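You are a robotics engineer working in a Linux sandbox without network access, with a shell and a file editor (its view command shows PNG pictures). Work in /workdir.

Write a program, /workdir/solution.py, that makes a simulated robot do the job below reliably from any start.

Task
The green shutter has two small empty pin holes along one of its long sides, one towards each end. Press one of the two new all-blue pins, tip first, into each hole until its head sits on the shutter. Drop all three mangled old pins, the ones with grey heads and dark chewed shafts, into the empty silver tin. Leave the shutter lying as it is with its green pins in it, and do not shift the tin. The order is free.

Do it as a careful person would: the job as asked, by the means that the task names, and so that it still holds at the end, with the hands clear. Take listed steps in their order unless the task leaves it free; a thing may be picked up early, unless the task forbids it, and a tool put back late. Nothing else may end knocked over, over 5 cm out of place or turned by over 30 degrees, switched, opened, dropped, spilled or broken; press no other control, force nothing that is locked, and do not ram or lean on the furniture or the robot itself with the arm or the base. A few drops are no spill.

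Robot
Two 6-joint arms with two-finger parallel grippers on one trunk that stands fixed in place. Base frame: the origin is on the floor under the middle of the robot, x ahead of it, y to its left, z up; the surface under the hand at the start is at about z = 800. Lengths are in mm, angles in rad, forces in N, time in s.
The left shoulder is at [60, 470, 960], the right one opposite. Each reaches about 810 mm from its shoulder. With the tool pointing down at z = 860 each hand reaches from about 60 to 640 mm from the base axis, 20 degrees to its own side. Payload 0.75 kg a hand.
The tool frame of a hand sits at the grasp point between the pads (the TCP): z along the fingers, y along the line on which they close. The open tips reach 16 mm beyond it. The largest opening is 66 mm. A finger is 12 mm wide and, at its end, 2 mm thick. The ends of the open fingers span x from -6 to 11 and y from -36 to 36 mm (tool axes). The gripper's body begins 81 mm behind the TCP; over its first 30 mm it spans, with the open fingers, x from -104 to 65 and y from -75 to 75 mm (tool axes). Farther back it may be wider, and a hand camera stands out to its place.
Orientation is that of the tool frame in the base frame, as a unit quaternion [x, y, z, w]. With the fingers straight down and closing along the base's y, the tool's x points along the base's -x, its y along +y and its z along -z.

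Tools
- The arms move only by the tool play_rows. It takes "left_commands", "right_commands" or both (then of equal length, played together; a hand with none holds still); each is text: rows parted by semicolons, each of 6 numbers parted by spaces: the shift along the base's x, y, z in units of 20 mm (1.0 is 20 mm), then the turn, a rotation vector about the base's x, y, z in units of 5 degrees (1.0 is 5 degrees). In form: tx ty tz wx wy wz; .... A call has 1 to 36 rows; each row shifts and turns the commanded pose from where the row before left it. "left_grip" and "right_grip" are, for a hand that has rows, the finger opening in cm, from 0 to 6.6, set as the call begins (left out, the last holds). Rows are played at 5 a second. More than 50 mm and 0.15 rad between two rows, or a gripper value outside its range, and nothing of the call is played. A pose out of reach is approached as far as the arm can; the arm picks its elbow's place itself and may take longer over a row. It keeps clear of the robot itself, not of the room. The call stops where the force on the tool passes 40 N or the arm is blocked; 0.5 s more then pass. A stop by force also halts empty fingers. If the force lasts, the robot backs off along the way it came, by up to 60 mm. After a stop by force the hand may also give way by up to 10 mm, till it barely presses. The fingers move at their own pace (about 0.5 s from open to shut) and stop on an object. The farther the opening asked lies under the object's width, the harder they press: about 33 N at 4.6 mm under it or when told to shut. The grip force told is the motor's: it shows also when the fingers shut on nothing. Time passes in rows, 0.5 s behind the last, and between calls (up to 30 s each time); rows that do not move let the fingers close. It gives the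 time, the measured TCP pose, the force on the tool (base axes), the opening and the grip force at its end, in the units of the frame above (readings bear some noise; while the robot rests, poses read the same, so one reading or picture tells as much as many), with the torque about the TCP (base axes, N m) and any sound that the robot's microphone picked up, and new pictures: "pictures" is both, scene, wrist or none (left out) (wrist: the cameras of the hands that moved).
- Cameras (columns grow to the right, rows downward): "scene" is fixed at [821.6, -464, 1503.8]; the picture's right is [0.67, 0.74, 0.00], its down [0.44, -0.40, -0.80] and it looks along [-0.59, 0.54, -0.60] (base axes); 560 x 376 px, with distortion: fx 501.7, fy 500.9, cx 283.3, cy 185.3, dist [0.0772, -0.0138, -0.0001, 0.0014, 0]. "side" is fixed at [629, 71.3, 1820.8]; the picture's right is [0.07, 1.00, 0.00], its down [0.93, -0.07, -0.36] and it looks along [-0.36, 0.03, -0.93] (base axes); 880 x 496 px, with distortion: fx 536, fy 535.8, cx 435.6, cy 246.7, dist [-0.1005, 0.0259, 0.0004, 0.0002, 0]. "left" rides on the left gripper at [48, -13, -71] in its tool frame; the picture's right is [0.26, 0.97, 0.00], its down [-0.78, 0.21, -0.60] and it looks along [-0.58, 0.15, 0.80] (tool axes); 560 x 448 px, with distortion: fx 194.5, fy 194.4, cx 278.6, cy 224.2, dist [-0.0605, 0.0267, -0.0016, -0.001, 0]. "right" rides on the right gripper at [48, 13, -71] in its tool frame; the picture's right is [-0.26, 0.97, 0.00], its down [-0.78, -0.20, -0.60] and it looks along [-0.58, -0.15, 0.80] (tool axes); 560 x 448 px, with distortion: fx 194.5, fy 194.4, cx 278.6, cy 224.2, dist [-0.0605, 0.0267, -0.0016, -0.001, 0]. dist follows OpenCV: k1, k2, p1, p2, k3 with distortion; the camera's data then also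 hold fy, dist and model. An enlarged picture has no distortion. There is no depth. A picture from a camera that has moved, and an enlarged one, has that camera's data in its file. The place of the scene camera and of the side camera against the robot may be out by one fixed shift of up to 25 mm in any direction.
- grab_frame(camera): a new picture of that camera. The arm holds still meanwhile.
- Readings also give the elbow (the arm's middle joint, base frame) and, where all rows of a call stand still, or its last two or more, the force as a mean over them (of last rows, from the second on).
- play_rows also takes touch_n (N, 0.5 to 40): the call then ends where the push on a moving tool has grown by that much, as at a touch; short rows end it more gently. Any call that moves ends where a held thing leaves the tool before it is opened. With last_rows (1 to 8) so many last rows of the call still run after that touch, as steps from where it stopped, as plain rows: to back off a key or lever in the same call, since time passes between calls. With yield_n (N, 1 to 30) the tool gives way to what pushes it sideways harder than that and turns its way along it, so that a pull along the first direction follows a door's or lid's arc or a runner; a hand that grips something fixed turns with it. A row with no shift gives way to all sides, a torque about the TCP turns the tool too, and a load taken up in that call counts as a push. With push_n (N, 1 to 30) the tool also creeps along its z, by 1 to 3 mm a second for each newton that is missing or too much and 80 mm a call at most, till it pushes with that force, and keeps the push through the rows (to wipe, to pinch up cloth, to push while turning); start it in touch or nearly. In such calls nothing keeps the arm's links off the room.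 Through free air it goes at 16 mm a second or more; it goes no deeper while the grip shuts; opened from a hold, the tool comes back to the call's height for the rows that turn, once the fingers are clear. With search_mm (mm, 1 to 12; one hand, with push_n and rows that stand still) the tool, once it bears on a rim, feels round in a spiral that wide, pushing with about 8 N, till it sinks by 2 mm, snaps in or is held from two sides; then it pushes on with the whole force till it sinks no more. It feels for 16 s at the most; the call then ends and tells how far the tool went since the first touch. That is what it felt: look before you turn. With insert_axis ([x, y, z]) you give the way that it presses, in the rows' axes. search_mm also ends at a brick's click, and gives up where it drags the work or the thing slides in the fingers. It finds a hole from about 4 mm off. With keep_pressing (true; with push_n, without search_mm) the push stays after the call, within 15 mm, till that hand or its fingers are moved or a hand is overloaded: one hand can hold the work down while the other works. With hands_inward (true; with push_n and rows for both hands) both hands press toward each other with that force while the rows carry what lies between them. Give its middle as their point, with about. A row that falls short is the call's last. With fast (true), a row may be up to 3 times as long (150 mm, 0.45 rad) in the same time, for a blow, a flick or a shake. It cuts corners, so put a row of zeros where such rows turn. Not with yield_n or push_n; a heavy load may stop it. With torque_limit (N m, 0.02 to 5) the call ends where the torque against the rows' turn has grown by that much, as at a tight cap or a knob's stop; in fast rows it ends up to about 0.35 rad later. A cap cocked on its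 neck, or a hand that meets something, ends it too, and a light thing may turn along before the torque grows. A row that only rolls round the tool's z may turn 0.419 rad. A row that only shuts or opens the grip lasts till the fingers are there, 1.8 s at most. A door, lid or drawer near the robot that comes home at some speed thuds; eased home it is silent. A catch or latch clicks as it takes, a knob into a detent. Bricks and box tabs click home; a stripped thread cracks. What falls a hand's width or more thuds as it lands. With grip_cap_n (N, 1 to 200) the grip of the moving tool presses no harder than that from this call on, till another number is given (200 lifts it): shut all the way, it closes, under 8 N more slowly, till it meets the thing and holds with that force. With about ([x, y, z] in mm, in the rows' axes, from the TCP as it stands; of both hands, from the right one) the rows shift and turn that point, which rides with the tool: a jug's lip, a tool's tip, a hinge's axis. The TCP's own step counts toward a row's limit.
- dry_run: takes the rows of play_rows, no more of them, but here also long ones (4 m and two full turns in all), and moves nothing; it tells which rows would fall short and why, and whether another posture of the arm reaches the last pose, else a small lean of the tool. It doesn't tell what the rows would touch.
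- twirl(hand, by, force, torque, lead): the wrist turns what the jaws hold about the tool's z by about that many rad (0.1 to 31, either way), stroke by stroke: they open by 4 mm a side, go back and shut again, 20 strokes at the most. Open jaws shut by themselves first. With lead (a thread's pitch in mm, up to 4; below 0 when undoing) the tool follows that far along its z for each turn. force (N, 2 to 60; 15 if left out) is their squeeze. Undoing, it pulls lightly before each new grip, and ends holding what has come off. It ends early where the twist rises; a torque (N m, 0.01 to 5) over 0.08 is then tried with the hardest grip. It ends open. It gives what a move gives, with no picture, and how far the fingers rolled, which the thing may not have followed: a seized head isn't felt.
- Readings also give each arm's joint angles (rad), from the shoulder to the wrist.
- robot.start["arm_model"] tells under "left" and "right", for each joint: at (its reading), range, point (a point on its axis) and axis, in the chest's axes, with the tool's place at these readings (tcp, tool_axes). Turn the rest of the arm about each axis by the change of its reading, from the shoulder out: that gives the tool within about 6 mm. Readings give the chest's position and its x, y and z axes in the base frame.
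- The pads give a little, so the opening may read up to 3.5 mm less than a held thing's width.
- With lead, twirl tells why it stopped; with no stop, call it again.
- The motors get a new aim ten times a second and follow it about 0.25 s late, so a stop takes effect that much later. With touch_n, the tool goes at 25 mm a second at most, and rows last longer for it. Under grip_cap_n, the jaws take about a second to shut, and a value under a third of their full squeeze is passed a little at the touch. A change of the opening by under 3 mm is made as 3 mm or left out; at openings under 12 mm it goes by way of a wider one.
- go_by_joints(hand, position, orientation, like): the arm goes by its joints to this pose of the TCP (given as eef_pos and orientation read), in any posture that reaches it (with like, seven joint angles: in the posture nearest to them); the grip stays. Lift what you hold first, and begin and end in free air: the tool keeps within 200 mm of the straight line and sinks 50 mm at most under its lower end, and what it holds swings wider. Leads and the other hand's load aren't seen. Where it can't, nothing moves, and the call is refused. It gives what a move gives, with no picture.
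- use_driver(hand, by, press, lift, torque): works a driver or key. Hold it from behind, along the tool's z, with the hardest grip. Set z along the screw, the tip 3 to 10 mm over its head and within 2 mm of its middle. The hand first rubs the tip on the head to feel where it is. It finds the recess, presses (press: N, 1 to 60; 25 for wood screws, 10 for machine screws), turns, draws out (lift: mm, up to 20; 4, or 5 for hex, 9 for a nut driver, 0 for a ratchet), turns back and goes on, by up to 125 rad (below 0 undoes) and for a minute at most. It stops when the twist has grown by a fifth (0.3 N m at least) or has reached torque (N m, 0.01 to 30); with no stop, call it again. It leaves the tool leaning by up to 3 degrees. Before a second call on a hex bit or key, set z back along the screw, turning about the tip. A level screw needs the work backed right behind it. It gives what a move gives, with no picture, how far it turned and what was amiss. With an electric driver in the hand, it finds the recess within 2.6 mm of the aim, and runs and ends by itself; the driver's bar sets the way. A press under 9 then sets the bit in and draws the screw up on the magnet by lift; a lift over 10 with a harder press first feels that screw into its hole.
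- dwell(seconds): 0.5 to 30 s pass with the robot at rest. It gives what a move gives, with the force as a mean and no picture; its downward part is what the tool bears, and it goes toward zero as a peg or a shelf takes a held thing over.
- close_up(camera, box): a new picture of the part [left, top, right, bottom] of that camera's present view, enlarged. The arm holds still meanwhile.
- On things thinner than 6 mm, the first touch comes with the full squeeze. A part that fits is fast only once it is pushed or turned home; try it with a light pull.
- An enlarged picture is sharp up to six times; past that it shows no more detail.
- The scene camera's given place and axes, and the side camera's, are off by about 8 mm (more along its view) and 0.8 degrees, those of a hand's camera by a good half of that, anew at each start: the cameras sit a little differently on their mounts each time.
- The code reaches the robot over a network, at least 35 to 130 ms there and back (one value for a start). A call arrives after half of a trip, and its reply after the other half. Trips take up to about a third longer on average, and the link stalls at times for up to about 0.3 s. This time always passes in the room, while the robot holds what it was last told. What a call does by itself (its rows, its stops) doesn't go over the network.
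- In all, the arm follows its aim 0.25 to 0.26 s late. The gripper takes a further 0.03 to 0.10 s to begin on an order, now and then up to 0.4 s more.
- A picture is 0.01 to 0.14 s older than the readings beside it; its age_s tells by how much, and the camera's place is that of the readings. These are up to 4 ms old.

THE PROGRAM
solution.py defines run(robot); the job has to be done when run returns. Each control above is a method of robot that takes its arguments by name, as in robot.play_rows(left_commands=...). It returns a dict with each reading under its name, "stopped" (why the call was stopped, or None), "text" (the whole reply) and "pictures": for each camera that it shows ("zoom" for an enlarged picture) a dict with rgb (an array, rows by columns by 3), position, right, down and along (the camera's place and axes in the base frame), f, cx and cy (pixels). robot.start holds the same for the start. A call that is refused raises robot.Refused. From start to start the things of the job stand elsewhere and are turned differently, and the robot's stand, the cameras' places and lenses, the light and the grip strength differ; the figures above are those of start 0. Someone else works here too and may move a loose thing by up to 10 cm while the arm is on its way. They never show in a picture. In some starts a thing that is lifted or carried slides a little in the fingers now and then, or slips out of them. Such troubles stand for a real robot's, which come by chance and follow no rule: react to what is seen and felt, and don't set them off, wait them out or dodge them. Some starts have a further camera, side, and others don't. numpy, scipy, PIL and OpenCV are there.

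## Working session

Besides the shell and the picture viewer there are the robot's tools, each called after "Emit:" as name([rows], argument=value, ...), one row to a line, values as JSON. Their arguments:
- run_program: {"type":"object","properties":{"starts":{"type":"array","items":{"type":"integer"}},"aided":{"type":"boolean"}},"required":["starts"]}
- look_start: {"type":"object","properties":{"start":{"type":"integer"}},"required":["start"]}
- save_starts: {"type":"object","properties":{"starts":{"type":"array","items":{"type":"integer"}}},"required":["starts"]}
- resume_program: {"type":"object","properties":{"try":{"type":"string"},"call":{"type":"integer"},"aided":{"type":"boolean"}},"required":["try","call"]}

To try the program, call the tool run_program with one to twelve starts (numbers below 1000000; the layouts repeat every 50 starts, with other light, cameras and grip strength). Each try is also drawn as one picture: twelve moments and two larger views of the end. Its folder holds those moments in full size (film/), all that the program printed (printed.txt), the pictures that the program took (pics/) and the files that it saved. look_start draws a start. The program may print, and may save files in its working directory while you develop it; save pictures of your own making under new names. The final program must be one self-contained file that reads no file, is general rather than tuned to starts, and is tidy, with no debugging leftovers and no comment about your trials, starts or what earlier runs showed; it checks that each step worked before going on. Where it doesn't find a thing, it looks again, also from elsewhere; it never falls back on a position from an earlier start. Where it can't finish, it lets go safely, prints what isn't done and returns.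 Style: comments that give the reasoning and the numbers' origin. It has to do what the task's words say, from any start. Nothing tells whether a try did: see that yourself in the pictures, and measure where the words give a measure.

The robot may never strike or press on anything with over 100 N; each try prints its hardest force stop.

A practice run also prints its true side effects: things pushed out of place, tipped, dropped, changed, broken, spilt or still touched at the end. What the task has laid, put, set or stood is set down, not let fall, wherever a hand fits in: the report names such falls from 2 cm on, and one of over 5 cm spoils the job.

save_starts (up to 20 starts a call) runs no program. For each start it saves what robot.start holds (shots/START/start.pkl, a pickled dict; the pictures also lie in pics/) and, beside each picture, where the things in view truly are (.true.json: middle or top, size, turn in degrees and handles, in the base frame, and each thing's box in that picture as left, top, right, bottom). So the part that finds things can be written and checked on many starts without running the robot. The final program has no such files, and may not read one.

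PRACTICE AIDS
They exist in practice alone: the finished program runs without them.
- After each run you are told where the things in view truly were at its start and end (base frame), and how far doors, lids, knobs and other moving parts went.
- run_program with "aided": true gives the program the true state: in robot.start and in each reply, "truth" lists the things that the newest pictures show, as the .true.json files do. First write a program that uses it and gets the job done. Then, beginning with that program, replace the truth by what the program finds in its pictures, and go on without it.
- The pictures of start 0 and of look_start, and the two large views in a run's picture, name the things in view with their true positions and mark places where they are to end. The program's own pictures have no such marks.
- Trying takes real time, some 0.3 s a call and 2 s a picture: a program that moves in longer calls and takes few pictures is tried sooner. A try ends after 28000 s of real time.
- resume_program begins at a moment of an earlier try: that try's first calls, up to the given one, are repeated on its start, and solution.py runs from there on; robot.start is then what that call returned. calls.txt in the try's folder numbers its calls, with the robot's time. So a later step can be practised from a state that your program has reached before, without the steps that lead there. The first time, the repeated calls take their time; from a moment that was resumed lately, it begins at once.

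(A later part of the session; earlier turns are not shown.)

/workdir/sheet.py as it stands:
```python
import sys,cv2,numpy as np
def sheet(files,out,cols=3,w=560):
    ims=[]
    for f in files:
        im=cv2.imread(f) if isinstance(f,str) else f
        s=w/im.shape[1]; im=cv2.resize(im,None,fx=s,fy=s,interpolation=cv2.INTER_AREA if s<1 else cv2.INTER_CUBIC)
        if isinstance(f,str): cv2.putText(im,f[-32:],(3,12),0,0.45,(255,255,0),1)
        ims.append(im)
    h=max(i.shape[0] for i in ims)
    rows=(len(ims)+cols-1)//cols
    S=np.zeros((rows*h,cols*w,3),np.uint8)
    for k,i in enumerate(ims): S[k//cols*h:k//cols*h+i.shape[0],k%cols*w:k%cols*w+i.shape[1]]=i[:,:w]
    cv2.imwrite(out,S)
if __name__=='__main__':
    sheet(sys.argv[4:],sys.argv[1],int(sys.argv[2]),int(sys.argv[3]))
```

View /workdir/view/a.png

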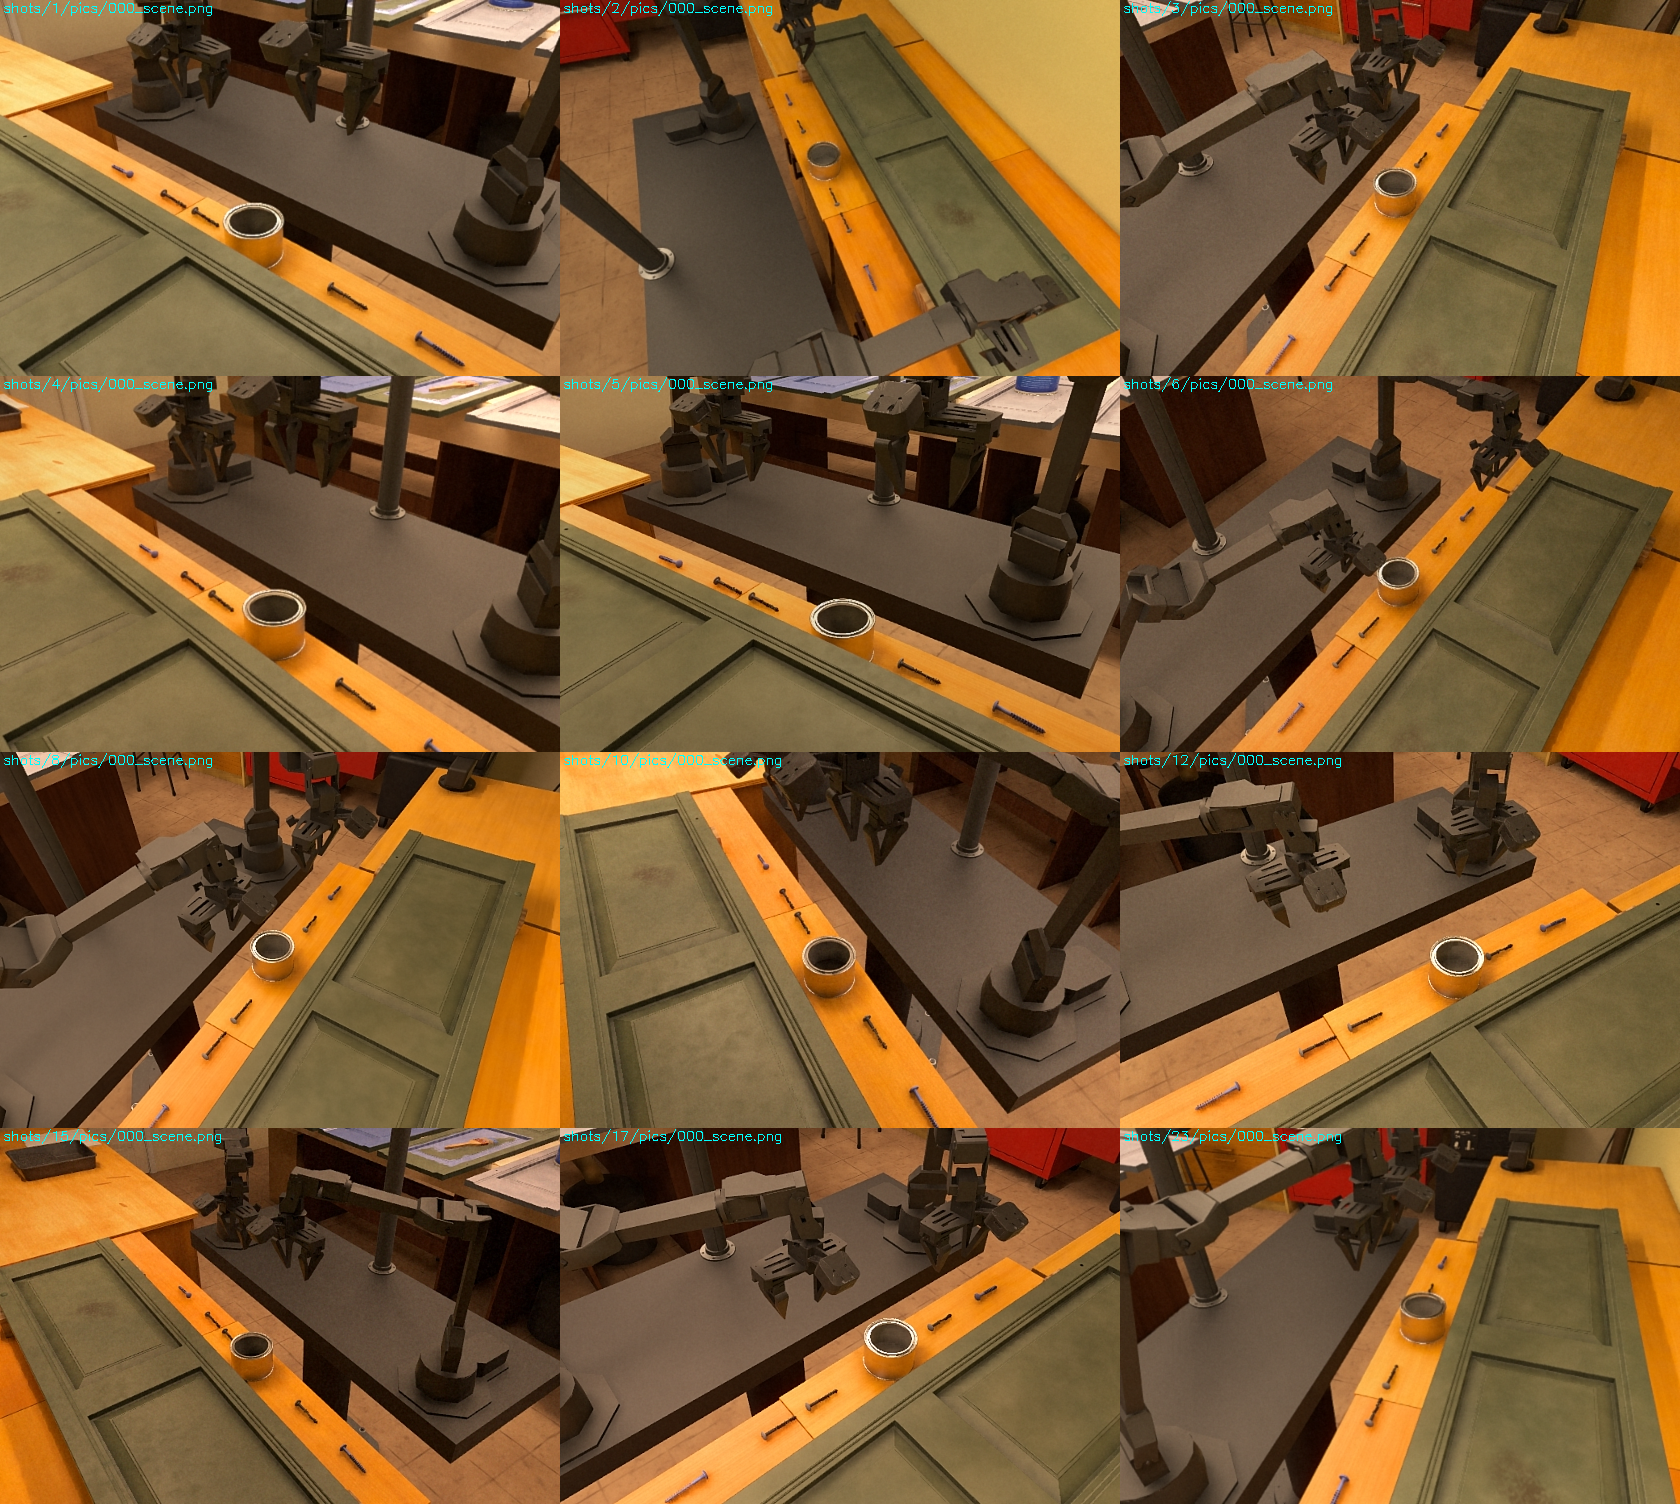

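View /workdir/view/b.png

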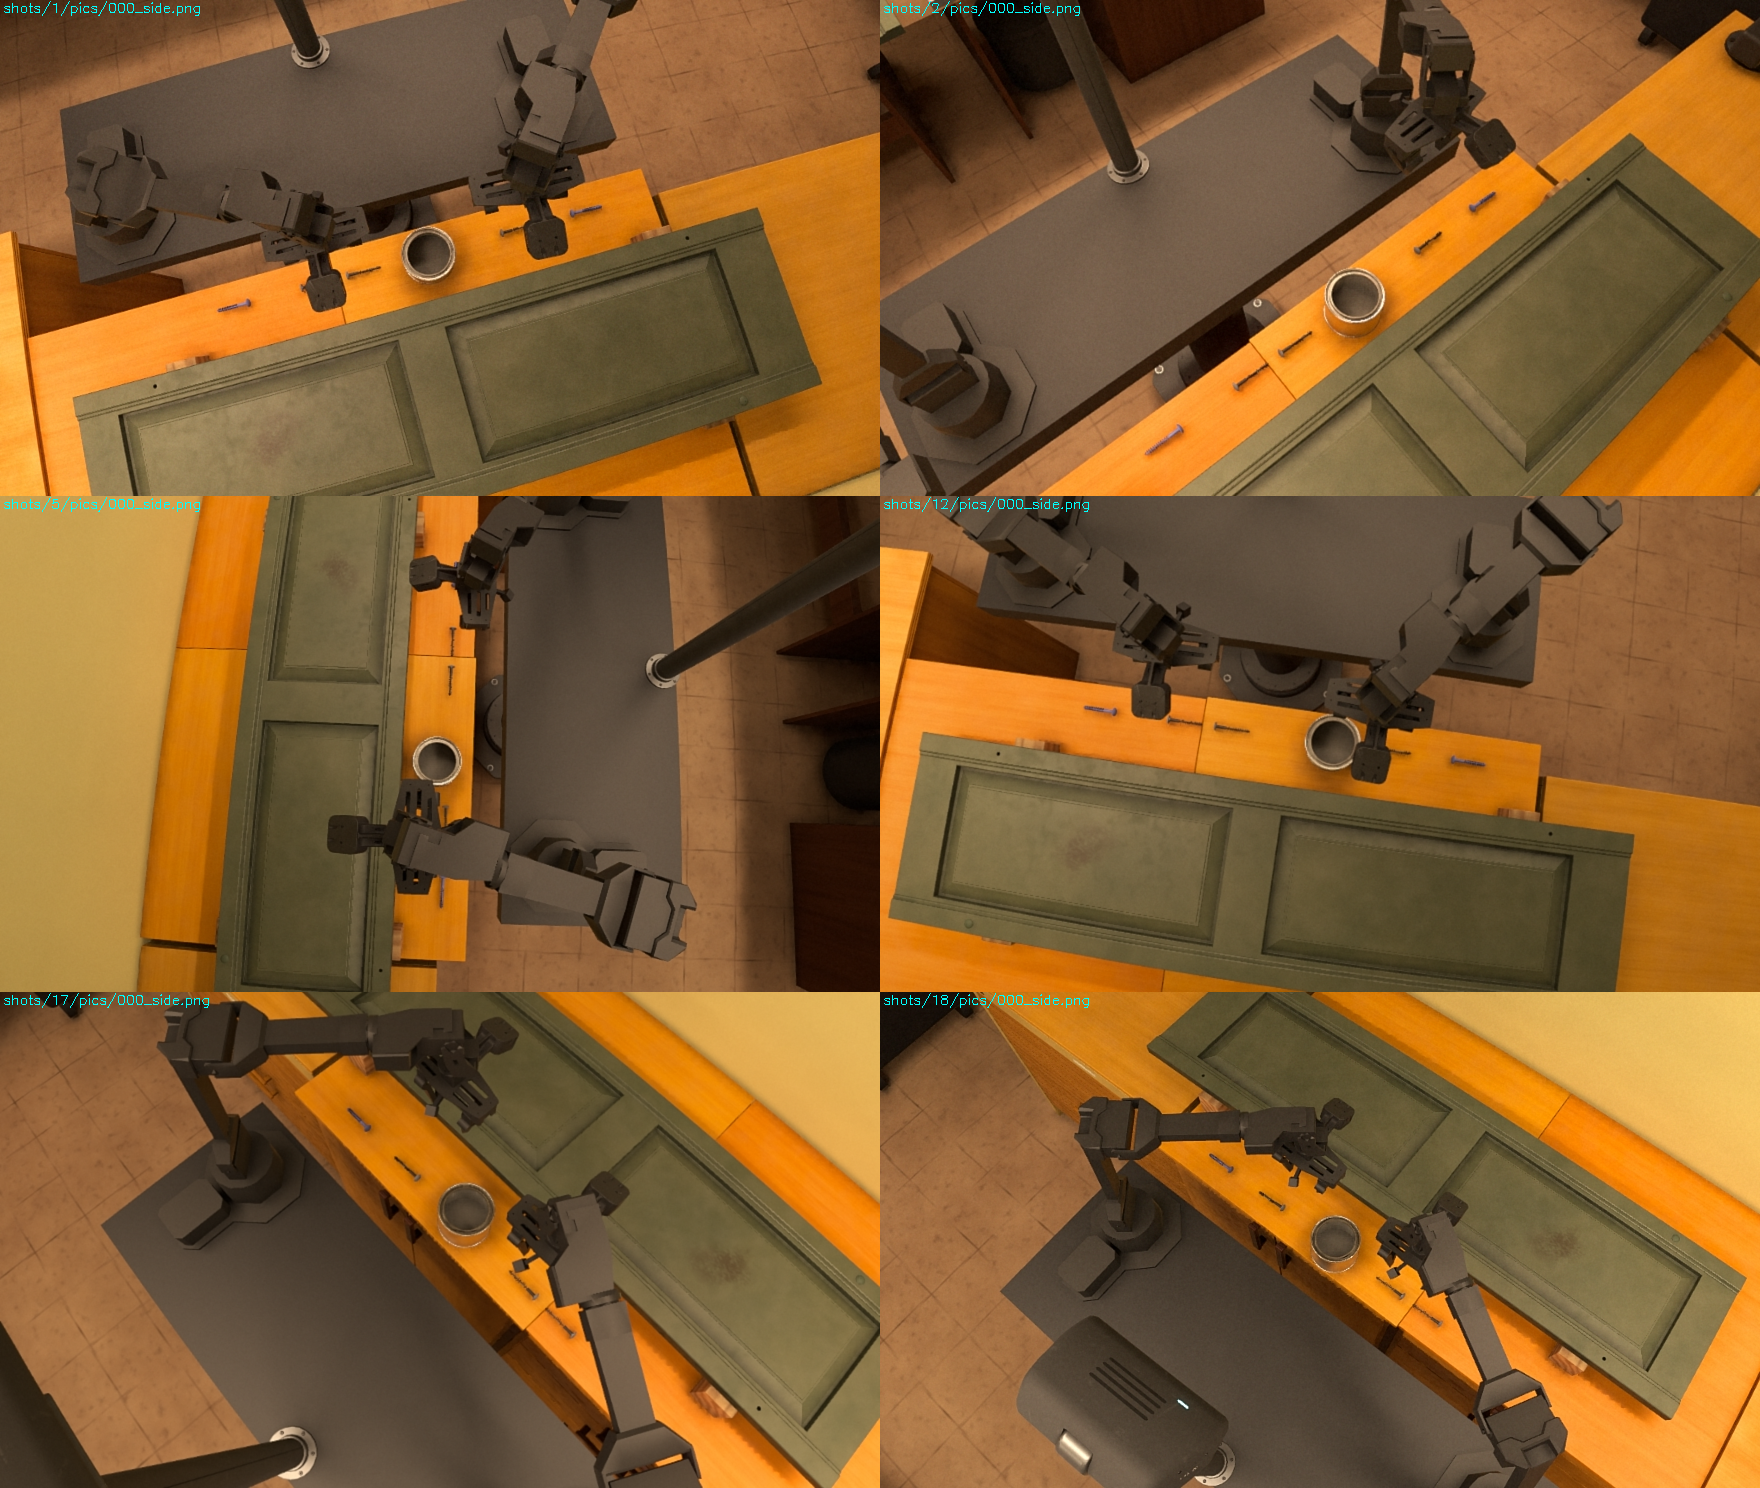

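```bash
cd /workdir; cat > solution.py <<'E'
import numpy as np, cv2, pickle
from scipy.spatial.transform import Rotation as Rot

def proj(c, P):
    d=np.asarray(P,float)-c['position']
    x,y=d@c['right']/(d@c['along']), d@c['down']/(d@c['along'])
    k1,k2,p1,p2,k3=c.get('dist',np.zeros(5))
    r2=x*x+y*y; s=1+k1*r2+k2*r2*r2
    return np.array([c['cx']+c['f']*x*s, c['cy']+c.get('fy',c['f'])*y*s])

def run(robot):
    s=robot.start
    print(s.keys())
    print(s.get('truth'))
    c=s['pictures']['side']
    for P in [(310,-344,807),(310,-156,807),(310,444,807),(306,81,874),(433,-495,889),(433,595,889)]:
        u,v=proj(c,P)
        r=robot.close_up(camera='side',box=[int(u-40),int(v-30),int(u+40),int(v+30)])
        print(r['text']); print({k:(v if k!='rgb' else v.shape) for k,v in r['pictures']['zoom'].items()})
    def mv(hand,p,R,cur,**kw):
        p0,R0=cur
        d=np.array(p)-p0; w=(R*R0.inv()).as_rotvec()
        n=int(max(np.ceil(np.linalg.norm(d)/25),np.ceil(np.linalg.norm(w)/0.1),1))
        row=' '.join('%.4f'%x for x in np.r_[d/n/20,np.degrees(w)/n/5])
        r=robot.play_rows(**{hand+'_commands':';'.join([row]*n+['0 0 0 0 0 0']*2)},**kw)
        print(r['text'])
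        return (np.array(p,float),R)
    cur=(np.array(s['right_eef_pos']),Rot.from_quat(s['right_orientation']))
    D=Rot.from_quat([0,1,0,0])
    cur=mv('right',(300,-344,960),D,cur,pictures='wrist')
    cur=mv('right',(310,-344,880),D,cur,pictures='wrist')
    cur=mv('right',(310,-344,850),D,cur,pictures='both')
    r=robot.close_up(camera='right',box=[180,60,380,220])
    cur=mv('right',(310,-344,960),D,cur)
    cur=mv('right',(433,-495,960),D,cur,pictures='wrist')
    r=robot.close_up(camera='right',box=[180,60,380,220])
    cur=mv('right',(433,-495,930),D,cur,pictures='wrist',right_grip=0)
    r=robot.close_up(camera='right',box=[180,60,380,220])
    print(r['text'])
    print(r.keys())
E
```

```text
(no output)
```

Emit:
run_program(starts=[0], aided=true)

```text
start 0: the program ran to its end; ended at 13 s after 15 calls; force stops 0; side effects: none; picture: runs/003_start0/film.png
truly, at the start (base frame, mm): green shutter middle [600.0, 50.0, 876.0], turned 0.0 degrees; mangled pin middle [311.0, -56.0, 806.0], turned 0.0 degrees; scrap tin middle [306.0, 81.0, 837.0], turned -126.0 degrees; mangled pin middle [309.0, 284.0, 806.0], turned 0.0 degrees; mangled pin middle [310.0, -156.0, 806.0], turned 1.0 degrees; new shutter pin middle [310.0, -344.0, 807.0], turned 1.0 degrees; new shutter pin middle [310.0, 444.0, 807.0], turned -179.0 degrees
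truly, at the end (base frame, mm): green shutter middle [600.0, 50.0, 876.0], turned 0.0 degrees; mangled pin middle [311.0, -56.0, 806.0], turned 0.0 degrees; scrap tin middle [306.0, 81.0, 837.0], turned -126.0 degrees; mangled pin middle [309.0, 284.0, 806.0], turned 0.0 degrees; mangled pin middle [310.0, -156.0, 806.0], turned 1.0 degrees; pine batten middle [600.0, -450.0, 832.0], turned -90.0 degrees; new shutter pin middle [310.0, -344.0, 807.0], turned 1.0 degrees; new shutter pin middle [310.0, 444.0, 807.0], turned -179.0 degrees
truly, parts that move: top oak drawer slides from 0 (shut) to 396 (open) mm: 0 at the start, 0 to 0 on the way, 0 at the end; second oak drawer slides from 0 (shut) to 396 (open) mm: 0 at the start, 0 to 0 on the way, 0 at the end
er_gap: 65.9
left_gripper_force: 0.1
left_joint angles: [0.874, 0.115, 0.0, 1.353, 0.0, 1.686, 0.873]
left_elbow: [120.1, 398.0, 1251.1]
right_eef_pos: [306.4, -345.3, 955.7]
right_orientation: [0.0, 1.0, 0.001, -0.009]
right_force: [0.5, 0.2, -9.2]
right_mean force: [0.94, 0.02, -8.46]
right_wrist_torque: [0.19, -0.3, 0.03]
right_finger_gap: 65.9
right_gripper_force: 0.0
right_joint angles: [0.461, -0.195, 0.0, 2.143, 0.01, 1.21, 0.456]
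right_elbow: [60.0, -470.0, 1266.1]
right joints allow a turn about the tool's z of: [2.618, -3.491]
chest position: [0.0, 0.1, 960.0]
chest axes: [[1.0, 0.0, 0.0], [0.0, 1.0, 0.0], [0.0, 0.0, 1.0]]
clock: 11.6
left_eef_pos: [310.2, 171.5, 1082.0]
left_orientation: [0.001, 1.0, 0.005, -0.003]
left_force: [0.1, 0.3, -0.2]
left_mean force: [0.34, 0.17, -0.39]
left_wrist_torque: [-0.11, 0.0, 0.0]
left_finger_gap: 65.9
left_gripper_force: 0.0
left_joint angles: [0.874, 0.115, 0.0, 1.353, 0.0, 1.688, 0.873]
left_elbow: [120.1, 398.0, 1251.1]
right_eef_pos: [431.4, -493.4, 965.1]
right_orientation: [0.001, 1.0, 0.008, 0.0]
right_force: [-14.0, 1.5, -4.7]
right_mean force: [-12.86, 1.44, -4.06]
right_wrist_torque: [-0.17, -0.37, -0.02]
right_finger_gap: 65.9
right_gripper_force: 0.0
right_joint angles: [-0.072, 0.089, 0.0, 1.784, 0.016, 1.272, -0.075]
right_elbow: [146.2, -476.1, 1253.9]
right joints allow a turn about the tool's z of: [3.142, -2.967]
chest position: [0.0, 0.1, 960.0]
chest axes: [[1.0, 0.0, 0.0], [0.0, 1.0, 0.0], [0.0, 0.0, 1.0]]
clock: 13.1
left_eef_pos: [310.2, 171.5, 1082.0]
left_orientation: [0.001, 1.0, 0.005, -0.003]
left_force: [-0.2, 0.7, -0.8]
left_mean force: [0.28, 0.26, -0.38]
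left_wrist_torque: [-0.13, 0.0, -0.05]
left_finger_gap: 65.9
left_gripper_force: 0.1
left_joint angles: [0.874, 0.115, 0.0, 1.353, 0.0, 1.688, 0.873]
left_elbow: [120.1, 398.0, 1251.1]
right_eef_pos: [434.4, -493.9, 939.1]
right_orientation: [0.001, 1.0, 0.007, 0.003]
right_force: [1.1, 0.5, 6.5]
right_mean force: [1.69, 0.55, 6.07]
right_wrist_torque: [-0.07, 0.36, 0.0]
right_finger_gap: 0.0
right_gripper_force: 23.5
right_joint angles: [-0.072, 0.124, 0.0, 1.829, 0.016, 1.185, -0.077]
right_elbow: [156.0, -477.0, 1250.0]
right joints allow a turn about the tool's z of: [3.142, -2.967]
chest position: [0.0, 0.1, 960.0]
chest axes: [[1.0, 0.0, 0.0], [0.0, 1.0, 0.0], [0.0, 0.0, 1.0]]
2.70 times; it has an f, cx and cy of its own
dict_keys(['stopped', 'text', '2.70 times; it has an f, cx and cy of its own', 'truth', 'pictures'])
```

```bash
cd /workdir; ls -R runs/003_start0; cat runs/003_start0/calls.txt; head -c 6000 runs/003_start0/printed.txt; grep -E "right_eef|right_ori|right_mean" runs/003_start0/printed.txt
```

```text
runs/003_start0:
calls.txt
film
film.png
pics
printed.txt
solution.py

runs/003_start0/film:
00_0s.png
01_0s.png
02_6s.png
03_6s.png
04_6s.png
05_7s.png
06_7s.png
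07_13s.png
08_13s.png
09_13s.png
10_13s.png
11_13s.png

runs/003_start0/pics:
000_left.json
000_left.png
000_right.json
000_right.png
000_scene.json
000_scene.png
000_side.json
000_side.png
001_zoom.json
001_zoom.png
002_zoom.json
002_zoom.png
003_zoom.json
003_zoom.png
004_zoom.json
004_zoom.png
005_zoom.json
005_zoom.png
006_zoom.json
006_zoom.png
007_right.json
007_right.png
008_right.json
008_right.png
010_right.json
010_right.png
010_scene.json
010_scene.png
011_zoom.json
011_zoom.png
013_right.json
013_right.png
014_zoom.json
014_zoom.png
015_right.json
015_right.png
017_zoom.json
017_zoom.png
1 0.1 s close_up
2 0.2 s close_up
3 0.2 s close_up
4 0.3 s close_up
5 0.4 s close_up
6 0.5 s close_up
7 3.8 s play_rows
8 5.6 s play_rows
9 7.0 s play_rows
10 7.0 s close_up
11 9.1 s play_rows
12 11.6 s play_rows
13 11.7 s close_up
14 13.1 s play_rows
15 13.2 s close_up
dict_keys(['stopped', 'text', 'clock', 'left_eef_pos', 'left_orientation', 'left_force', 'left_wrist_torque', 'left_finger_gap', 'left_gripper_force', 'left_joint angles', 'left_elbow', 'right_eef_pos', 'right_orientation', 'right_force', 'right_wrist_torque', 'right_finger_gap', 'right_gripper_force', 'right_joint angles', 'right_elbow', 'chest position', 'chest axes', 'truth', 'pictures', 'arm_model'])
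[{'name': 'green shutter', 'centre': [600.0, 50.0, 876.0], 'size': [375.0, 1435.0, 25.0], 'yaw': 0.0, 'tilt': 0, 'foot_top_z': [864.0, 889.0]}, {'name': 'mangled pin', 'centre': [311.0, -56.0, 806.0], 'size': [18.0, 18.0, 76.0], 'yaw': 0.0, 'tilt': 86, 'foot_top_z': [792.0, 820.0]}, {'name': 'scrap tin', 'centre': [306.0, 81.0, 837.0], 'size': [106.0, 106.0, 74.0], 'yaw': -126.0, 'tilt': 0, 'foot_top_z': [800.0, 874.0]}, {'name': 'mangled pin', 'centre': [309.0, 284.0, 806.0], 'size': [18.0, 18.0, 76.0], 'yaw': 0.0, 'tilt': 86, 'foot_top_z': [792.0, 820.0]}, {'name': 'mangled pin', 'centre': [310.0, -156.0, 806.0], 'size': [18.0, 18.0, 76.0], 'yaw': 1.0, 'tilt': 86, 'foot_top_z': [792.0, 820.0]}, {'name': 'new shutter pin', 'centre': [310.0, -344.0, 807.0], 'size': [18.0, 18.0, 76.0], 'yaw': 1.0, 'tilt': 86, 'foot_top_z': [792.0, 821.0]}, {'name': 'new shutter pin', 'centre': [310.0, 444.0, 807.0], 'size': [18.0, 18.0, 76.0], 'yaw': -179.0, 'tilt': 86, 'foot_top_z': [792.0, 821.0]}]
8.05 times; it has an f, cx and cy of its own
{'position': array([ 629. ,   71.3, 1820.8]), 'right': array([0.0718, 0.9974, 0.    ]), 'down': array([ 0.9306, -0.0669, -0.3599]), 'along': array([-0.359 ,  0.0258, -0.933 ]), 'f': 4313.0, 'cx': 2242.6, 'cy': -140.6, 'age_s': 0.02, 'rgb': (497, 880, 3)}
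8.19 times; it has an f, cx and cy of its own
{'position': array([ 629. ,   71.3, 1820.8]), 'right': array([0.0718, 0.9974, 0.    ]), 'down': array([ 0.9306, -0.0669, -0.3599]), 'along': array([-0.359 ,  0.0258, -0.933 ]), 'f': 4387.4, 'cx': 1485.1, 'cy': -93.0, 'age_s': 0.023, 'rgb': (497, 880, 3)}
8.15 times; it has an f, cx and cy of its own
{'position': array([ 629. ,   71.3, 1820.8]), 'right': array([0.0718, 0.9974, 0.    ]), 'down': array([ 0.9306, -0.0669, -0.3599]), 'along': array([-0.359 ,  0.0258, -0.933 ]), 'f': 4368.5, 'cx': -982.9, 'cy': 72.5, 'age_s': 0.037, 'rgb': (497, 880, 3)}
8.28 times; it has an f, cx and cy of its own
{'position': array([ 629. ,   71.3, 1820.8]), 'right': array([0.0718, 0.9974, 0.    ]), 'down': array([ 0.9306, -0.0669, -0.3599]), 'along': array([-0.359 ,  0.0258, -0.933 ]), 'f': 4438.4, 'cx': 502.8, 'cy': 80.2, 'age_s': 0.026, 'rgb': (497, 880, 3)}
7.69 times; it has an f, cx and cy of its own
{'position': array([ 629. ,   71.3, 1820.8]), 'right': array([0.0718, 0.9974, 0.    ]), 'down': array([ 0.9306, -0.0669, -0.3599]), 'along': array([-0.359 ,  0.0258, -0.933 ]), 'f': 4120.9, 'cx': 3025.9, 'cy': -596.2, 'age_s': 0.039, 'rgb': (497, 880, 3)}
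7.91 times; it has an f, cx and cy of its own
{'position': array([ 629. ,   71.3, 1820.8]), 'right': array([0.0718, 0.9974, 0.    ]), 'down': array([ 0.9306, -0.0669, -0.3599]), 'along': array([-0.359 ,  0.0258, -0.933 ]), 'f': 4241.1, 'cx': -1821.2, 'cy': -276.5, 'age_s': 0.043, 'rgb': (497, 880, 3)}
clock: 3.8
left_eef_pos: [310.4, 171.4, 1081.9]
left_orientation: [0.0, 1.0, 0.005, -0.003]
left_force: [0.3, 0.3, -0.3]
left_mean force: [-0.03, 0.44, -0.74]
left_wrist_torque: [-0.16, -0.06, -0.05]
left_finger_gap: 65.9
left_gripper_force: 0.0
left_joint angles: [0.873, 0.115, 0.0, 1.353, 0.0, 1.686, 0.873]
left_elbow: [120.1, 398.0, 1251.1]
right_eef_pos: [298.8, -344.1, 961.8]
right_orientation: [0.0, 1.0, 0.0, -0.007]
right_force: [11.3, 8.0, 2.4]
right_mean force: [10.84, 6.54, 2.01]
right_wrist_torque: [-0.24, 0.27, -0.01]
right_finger_gap: 65.9
right_gripper_force: 0.0
right_joint angles: [0.48, -0.223, 0.0, 2.15, 0.007, 1.229, 0.478]
right_elbow: [52.0, -474.1, 1266.0]
right joints allow a turn about the tool's z of: [2.443, -3.491]
chest position: [0.0, 0.1, 960.0]
chest axes: [[1.0, 0.0, 0.0], [0.0, 1.0, 0.0], [0.0, 0.0, 1.0]]
clock: 5.6
left_eef_pos: [310.3, 171.4, 1082.0]
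left_orientation: [0.0, 1.0, 0.005, -0.003]
left_force: [0.3, 0.0, -0.4]
left_mean force: [0.32, 0.37, -0.73]
left_wrist_torque: [-0.2, -0.05, -0.04]
left_finger_gap: 65.9
left_gripper_force: 0.0
left_joint angles: [0.874, 0.115, 0.0, 1.353, 0.0, 1.686, 0.873]
left_elbow: [120.1, 398.0, 1251.1]
right_eef_pos: [307.9, -344.7, 887.2]
right_orientation: [0.0, 1.0, 0.007, 0.005]
right_force: [1.0, 1.6, 6.2]
right_mean force: [1.25, 1.8, 6.35]
right_wrist_torque: [-0.25, 0.32, 0.03]
right_finger_gap: 65.9
right_gripper_force: 0.0
right_joint angles: [0.463, -0.089, 0.0, 2.292, 0.01, 0.923, 0.456]
right_elbow: [88.8, -455.2, 1264.0]
right joints allow a turn about the tool's z of: [2.618, -3.491]
chest position: [0.0, 0.1, 960.0]
chest axes: [[1.0, 0.0, 0.0], [0.0, 1.0, 0.0], [0.0, 0.0, 1.0]]
clock: 7.0
left_eef_pos: [310.3, 171.4, 1082.0]
left_orientation: [0.0, 1.0, 0.005, -0.003]
left_force: [0.2, 0.3, -1.2]
left_mean force: [0.16, 0.17, -0.47]
left_wrist_torque: [-0.15, -0.07, -0.03]
left_finger_gap: 65.9
left_gripper_force: 0.1
left_joint angles: [0.874, 0.115, 0.0, 1.353, 0.0, 1.686, 0.873]
left_elbow: [120.1, 398.0, 1251.1]
right_eef_pos: [309.5, -343.9, 858.5]
right_orientation: [0.001, 1.0, 0.007, 0.005]
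right_force: [2.2, 0.4, 6.1]
right_mean force: [1.57, 1.11, 6.46]
right_wrist_torque: [-0.24, 0.34, 0.06]
right_finger_gap: 65.9
right_gripper_force: 0.1
right_joint angles: [0.463, -0.014, 0.0, 2.327, 0.012, 0.815, 0.456]
right_elbow: [109.9, -445.1, 1260.9]
right joints allow a turn about the tool's z of: [2.618, -3.491]
chest position: [0.0, 0.1, 960.0]
chest axes: [[1.0, 0.0, 0.0], [0.0, 1.0, 0.0], [0.0, 0.0, 1.0]]
clock: 9.1
left_eef_pos: [310.3, 171.5, 1082.0]
left_orientation: [0.001, 1.0, 0.005, -0.003]
left_force: [0.1, -0.5, -1.5]
left_mean force: [-0.03, 0.15, -0.54]
left_wrist_torque: [-0.13, -0.02, -0.04]
left_finger_gap: 65.9
left_gripper_fodict_keys(['stopped', 'text', 'clock', 'left_eef_pos', 'left_orientation', 'left_force', 'left_wrist_torque', 'left_finger_gap', 'left_gripper_force', 'left_joint angles', 'left_elbow', 'right_eef_pos', 'right_orientation', 'right_force', 'right_wrist_torque', 'right_finger_gap', 'right_gripper_force', 'right_joint angles', 'right_elbow', 'chest position', 'chest axes', 'truth', 'pictures', 'arm_model'])
right_eef_pos: [298.8, -344.1, 961.8]
right_orientation: [0.0, 1.0, 0.0, -0.007]
right_mean force: [10.84, 6.54, 2.01]
right_eef_pos: [307.9, -344.7, 887.2]
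right_orientation: [0.0, 1.0, 0.007, 0.005]
right_mean force: [1.25, 1.8, 6.35]
right_eef_pos: [309.5, -343.9, 858.5]
right_orientation: [0.001, 1.0, 0.007, 0.005]
right_mean force: [1.57, 1.11, 6.46]
right_eef_pos: [306.4, -345.3, 955.7]
right_orientation: [0.0, 1.0, 0.001, -0.009]
right_mean force: [0.94, 0.02, -8.46]
right_eef_pos: [431.4, -493.4, 965.1]
right_orientation: [0.001, 1.0, 0.008, 0.0]
right_mean force: [-12.86, 1.44, -4.06]
right_eef_pos: [434.4, -493.9, 939.1]
right_orientation: [0.001, 1.0, 0.007, 0.003]
right_mean force: [1.69, 0.55, 6.07]
```

View /workdir/runs/003_start0/film.png

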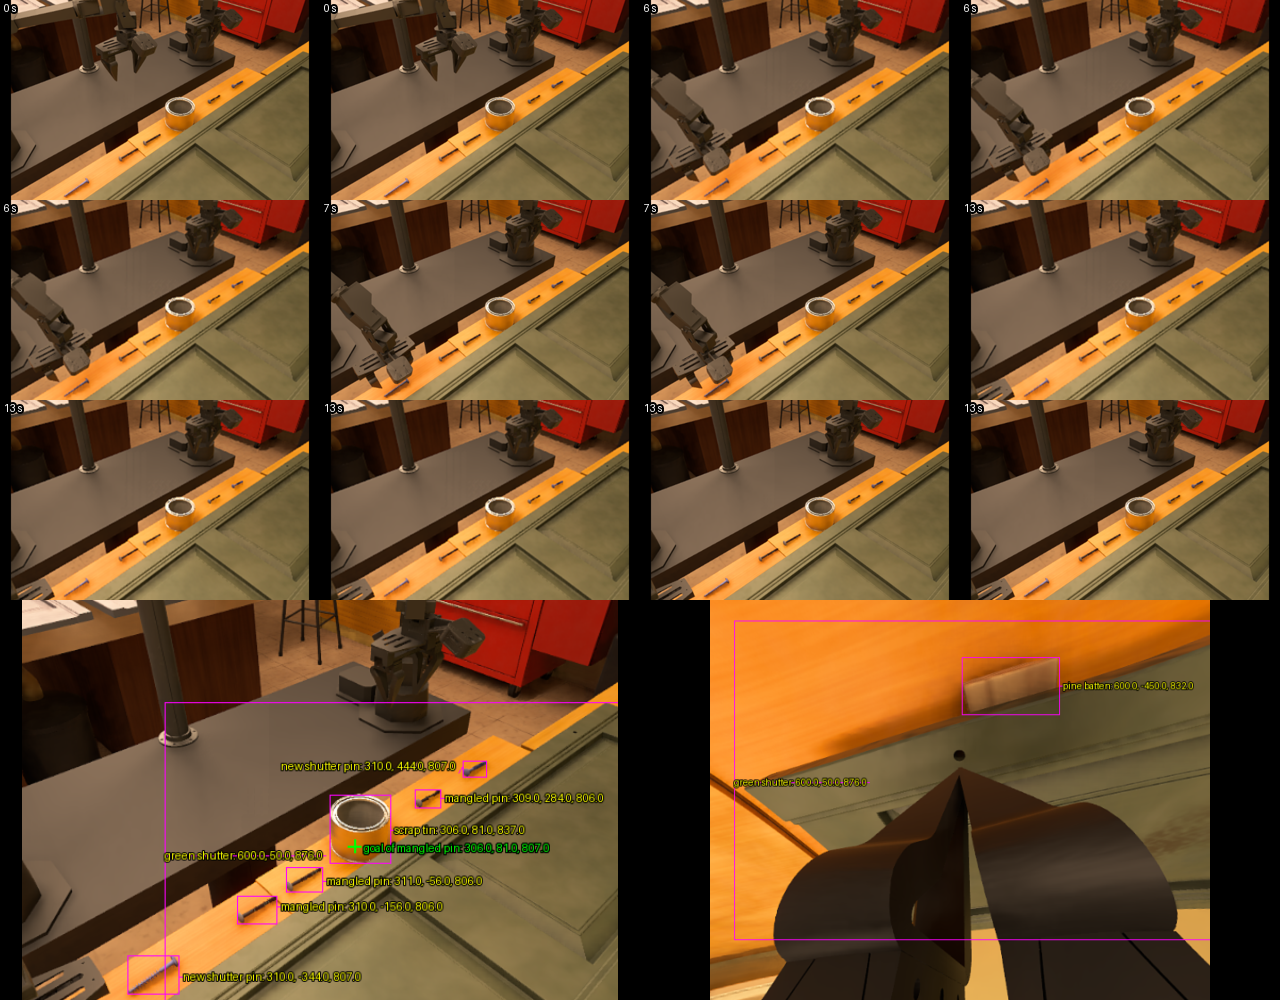

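```bash
cd /workdir; R=runs/003_start0/pics; python3 sheet.py view/a.png 3 600 $R/00[1-6]_zoom.png; python3 sheet.py view/b.png 3 600 $R/007_right.png $R/008_right.png $R/010_right.png $R/011_zoom.png $R/013_right.png $R/014_zoom.png $R/015_right.png $R/017_zoom.png; cat $R/011_zoom.json
```

```text
{"position": [261.1, -332.2, 928.3], "right": [0.2565, 0.9664, 0.0181], "down": [0.7692, -0.2154, 0.6016], "along": [0.5852, -0.1404, -0.7986], "f": 524.2, "cx": 275.1, "cy": 456.6, "age_s": 0.027}
```

View /workdir/view/a.png

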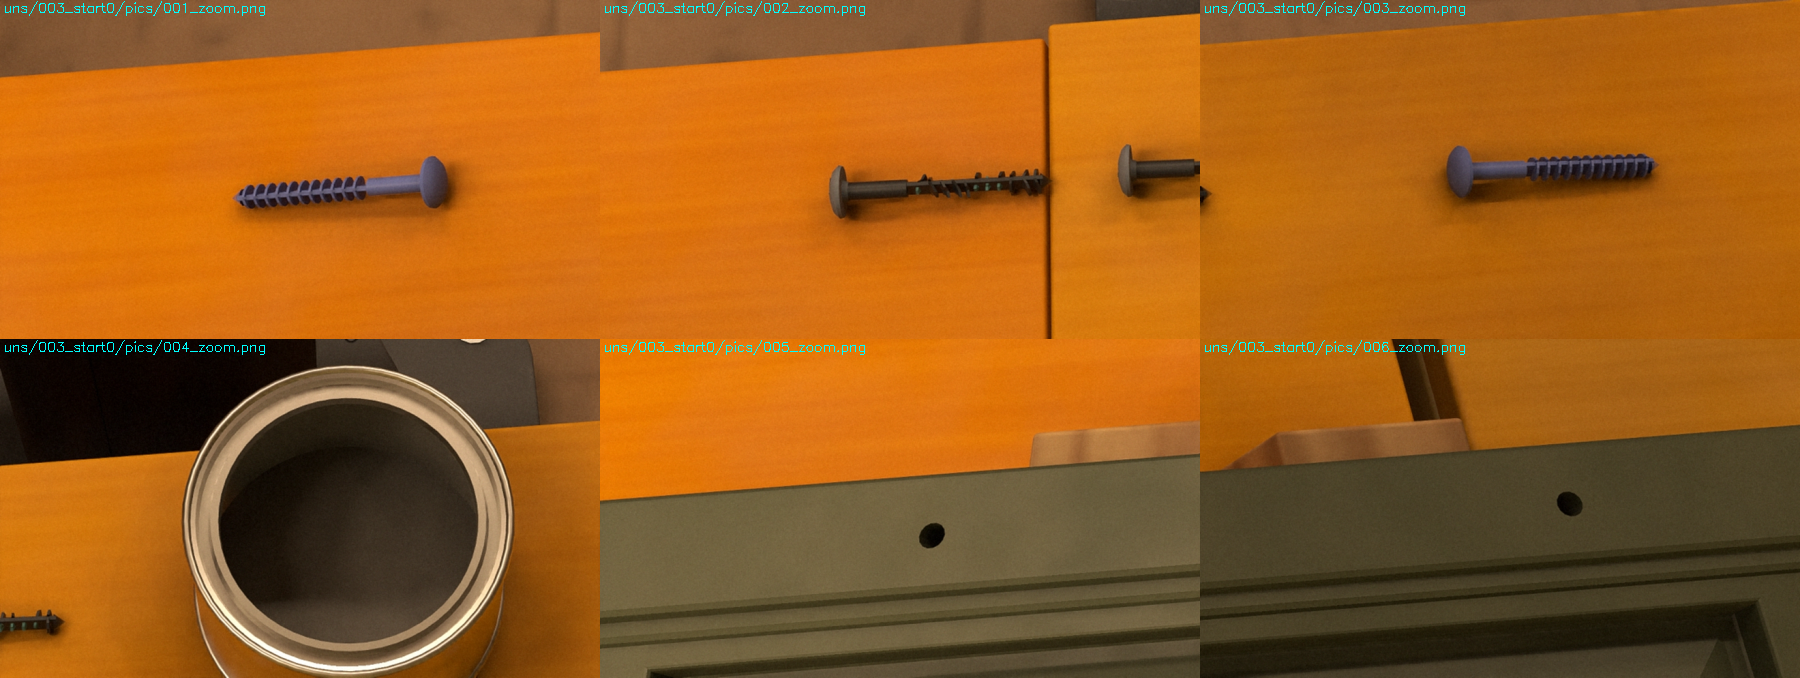

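View /workdir/view/b.png

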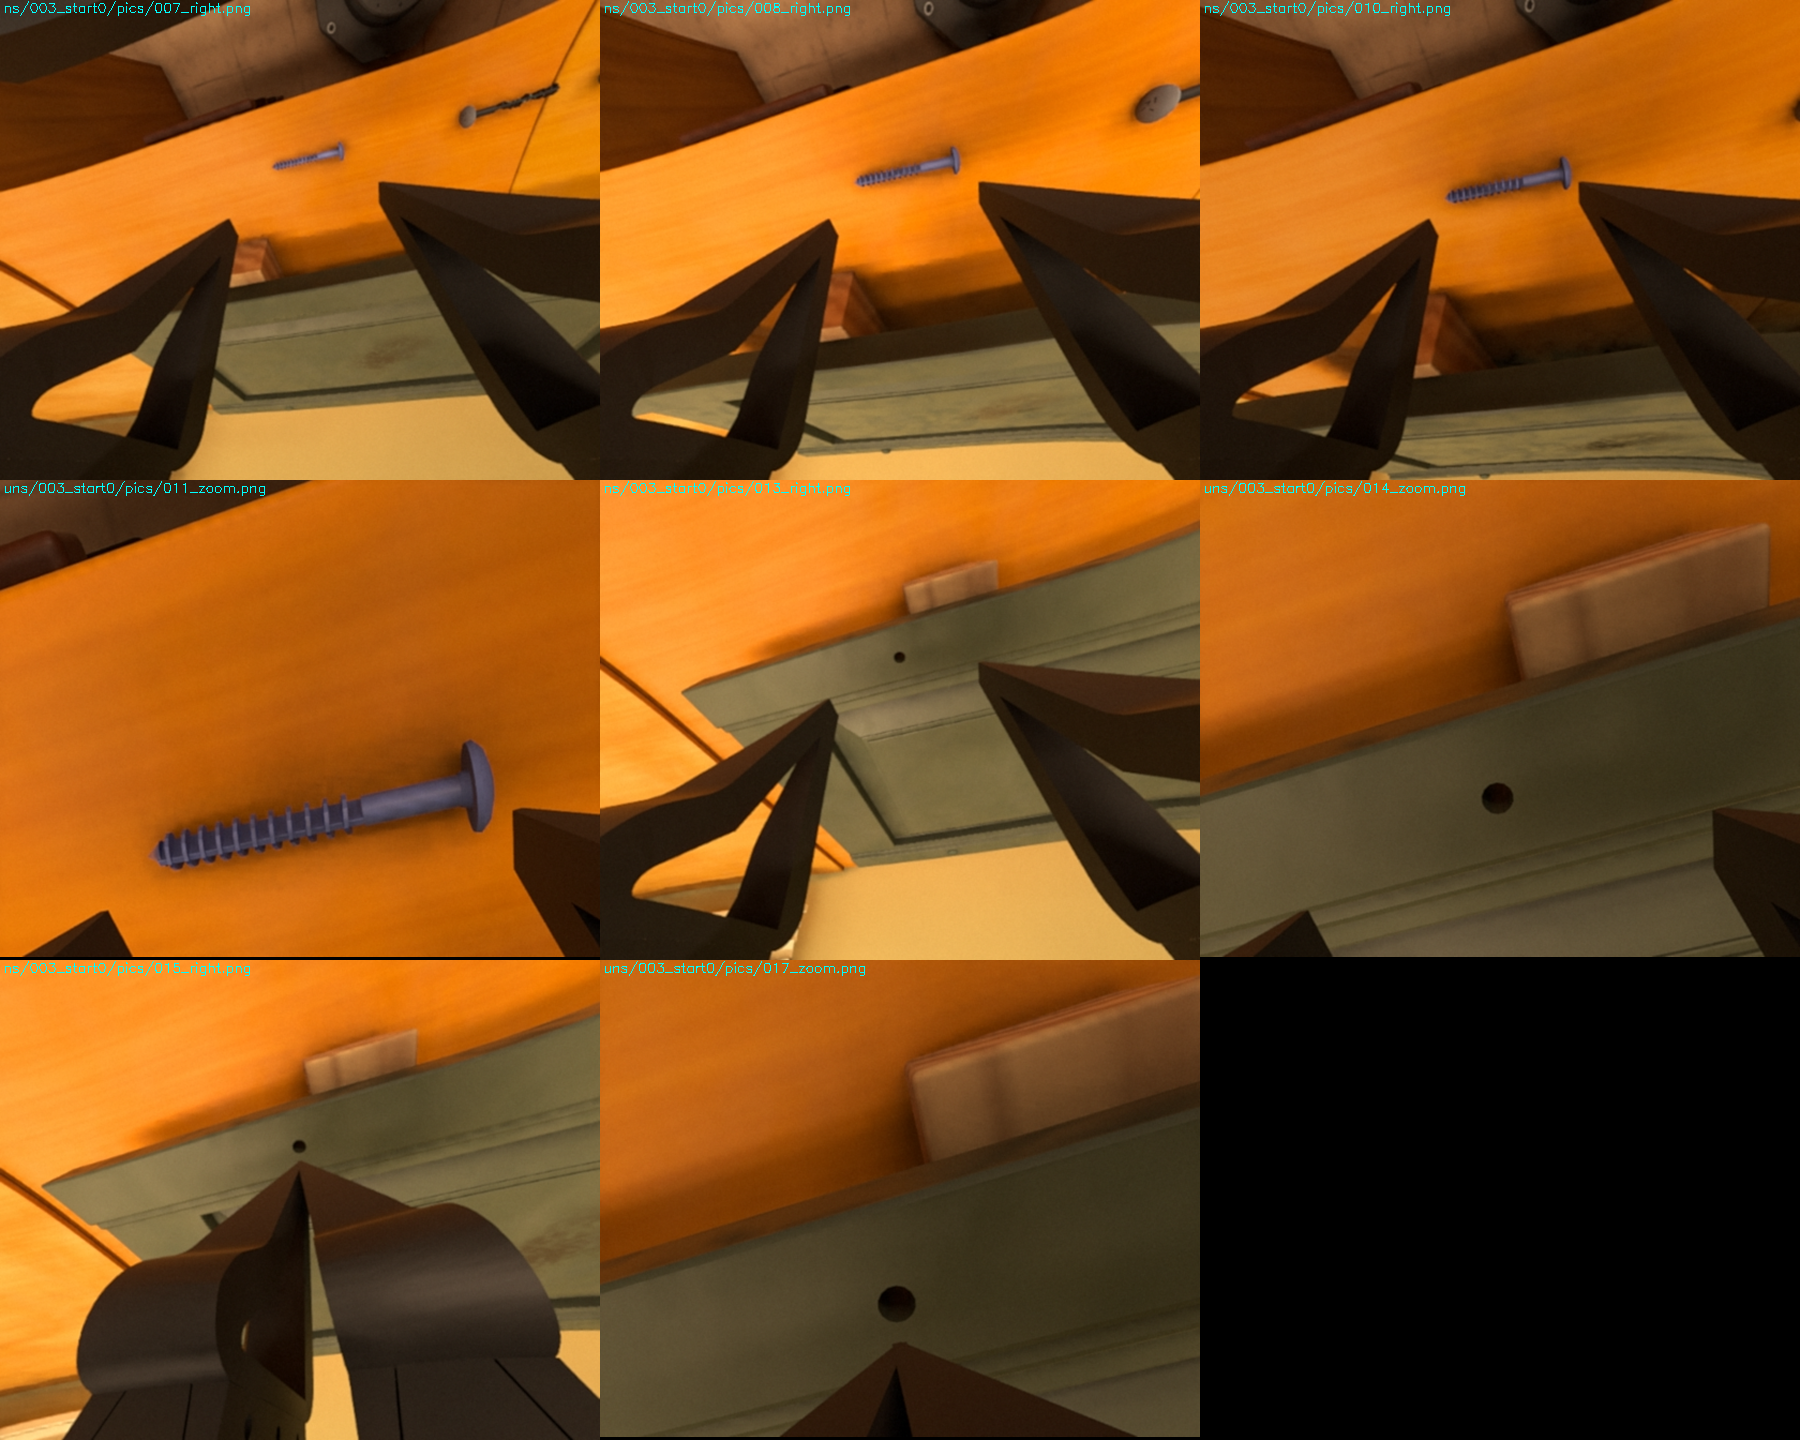

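```bash
cd /workdir; cat > lib0.py <<'E'
import numpy as np, cv2, pickle
from scipy.spatial.transform import Rotation as Rot
np.set_printoptions(precision=2,suppress=True,linewidth=200)
DOWN=Rot.from_quat([0,1,0,0])
def proj(c, P):
    d=np.asarray(P,float)-c['position']
    x,y=d@c['right']/(d@c['along']), d@c['down']/(d@c['along'])
    k1,k2,p1,p2,k3=c.get('dist',np.zeros(5))
    r2=x*x+y*y; s=1+k1*r2+k2*r2*r2
    return np.array([c['cx']+c['f']*x*s, c['cy']+c.get('fy',c['f'])*y*s])
LOG=[]
class Arm:
    def __init__(s,robot,hand):
        s.robot,s.hand=robot,hand
        s.read(robot.start); s.cp,s.cR=s.p.copy(),s.R
    def read(s,r):
        h=s.hand; s.r=r
        s.p=np.array(r[h+'_eef_pos'],float); s.R=Rot.from_quat(r[h+'_orientation']); s.q=np.array(r[h+'_joint angles'])
        s.F=np.array(r.get(h+'_mean force',r[h+'_force'])); s.gap=r[h+'_finger_gap']
    def rows(s,rows,grip=None,tag='',**kw):
        if grip is not None: kw[s.hand+'_grip']=grip/10
        txt=';'.join(' '.join('%.5f'%x for x in np.r_[np.array(r[:3])/20,np.degrees(r[3:])/5]) for r in rows)
        r=s.robot.play_rows(**{s.hand+'_commands':txt},**kw)
        for w in rows:
            s.cp=s.cp+w[:3]; s.cR=Rot.from_rotvec(w[3:])*s.cR
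        s.read(r)
        LOG.append(dict(hand=s.hand,cp=s.cp.copy(),cR=s.cR.as_quat(),r={k:v for k,v in r.items() if k!='pictures'},tag=tag))
        print(tag,'t%.1f'%r['clock'],'cmd',s.cp,'is',s.p,'rot',np.degrees((s.R*s.cR.inv()).as_rotvec()),'F',s.F,'gap',s.gap,r[s.hand+'_gripper_force'],'q',s.q,r['stopped'] or '')
        return r
    def to(s,p,R=None,step=25,hold=2,**kw):
        R=s.cR if R is None else R
        d=np.array(p)-s.cp; w=(R*s.cR.inv()).as_rotvec()
        n=int(max(np.ceil(np.linalg.norm(d)/step),np.ceil(np.linalg.norm(w)/0.1),1))
        return s.rows([np.r_[d/n,w/n]]*n+[np.zeros(6)]*hold,**kw)
    def by(s,d,**kw): return s.to(s.cp+d,**kw)
def save(): pickle.dump(LOG,open('log.pkl','wb'))
E
cat > exp.py <<'E'
def run(robot):
    a=Arm(robot,'right')
    R=Rot.from_euler('x',60,degrees=True)*Rot.from_euler('z',90,degrees=True)*DOWN
    print(R.as_matrix())
    a.to((330,-400,1020),DOWN)
    for name,p,Rr in [('down',(330,-400,960),DOWN),('tilt',(433,-495,1000),R)]:
        a.to(p,Rr)
        for ax in range(3):
            e=np.eye(3)[ax]
            for k in range(7): a.by(3*e,hold=0,tag=name+'+%d'%ax)
            for k in range(10): a.by(-3*e,hold=0,tag=name+'-%d'%ax)
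            a.by(9*e)
        for k in range(2): a.rows([np.zeros(6)]*10,tag='rest')
    print(a.r['text'])
    save()
E
cat lib0.py exp.py > solution.py
```

```text
(no output)
```

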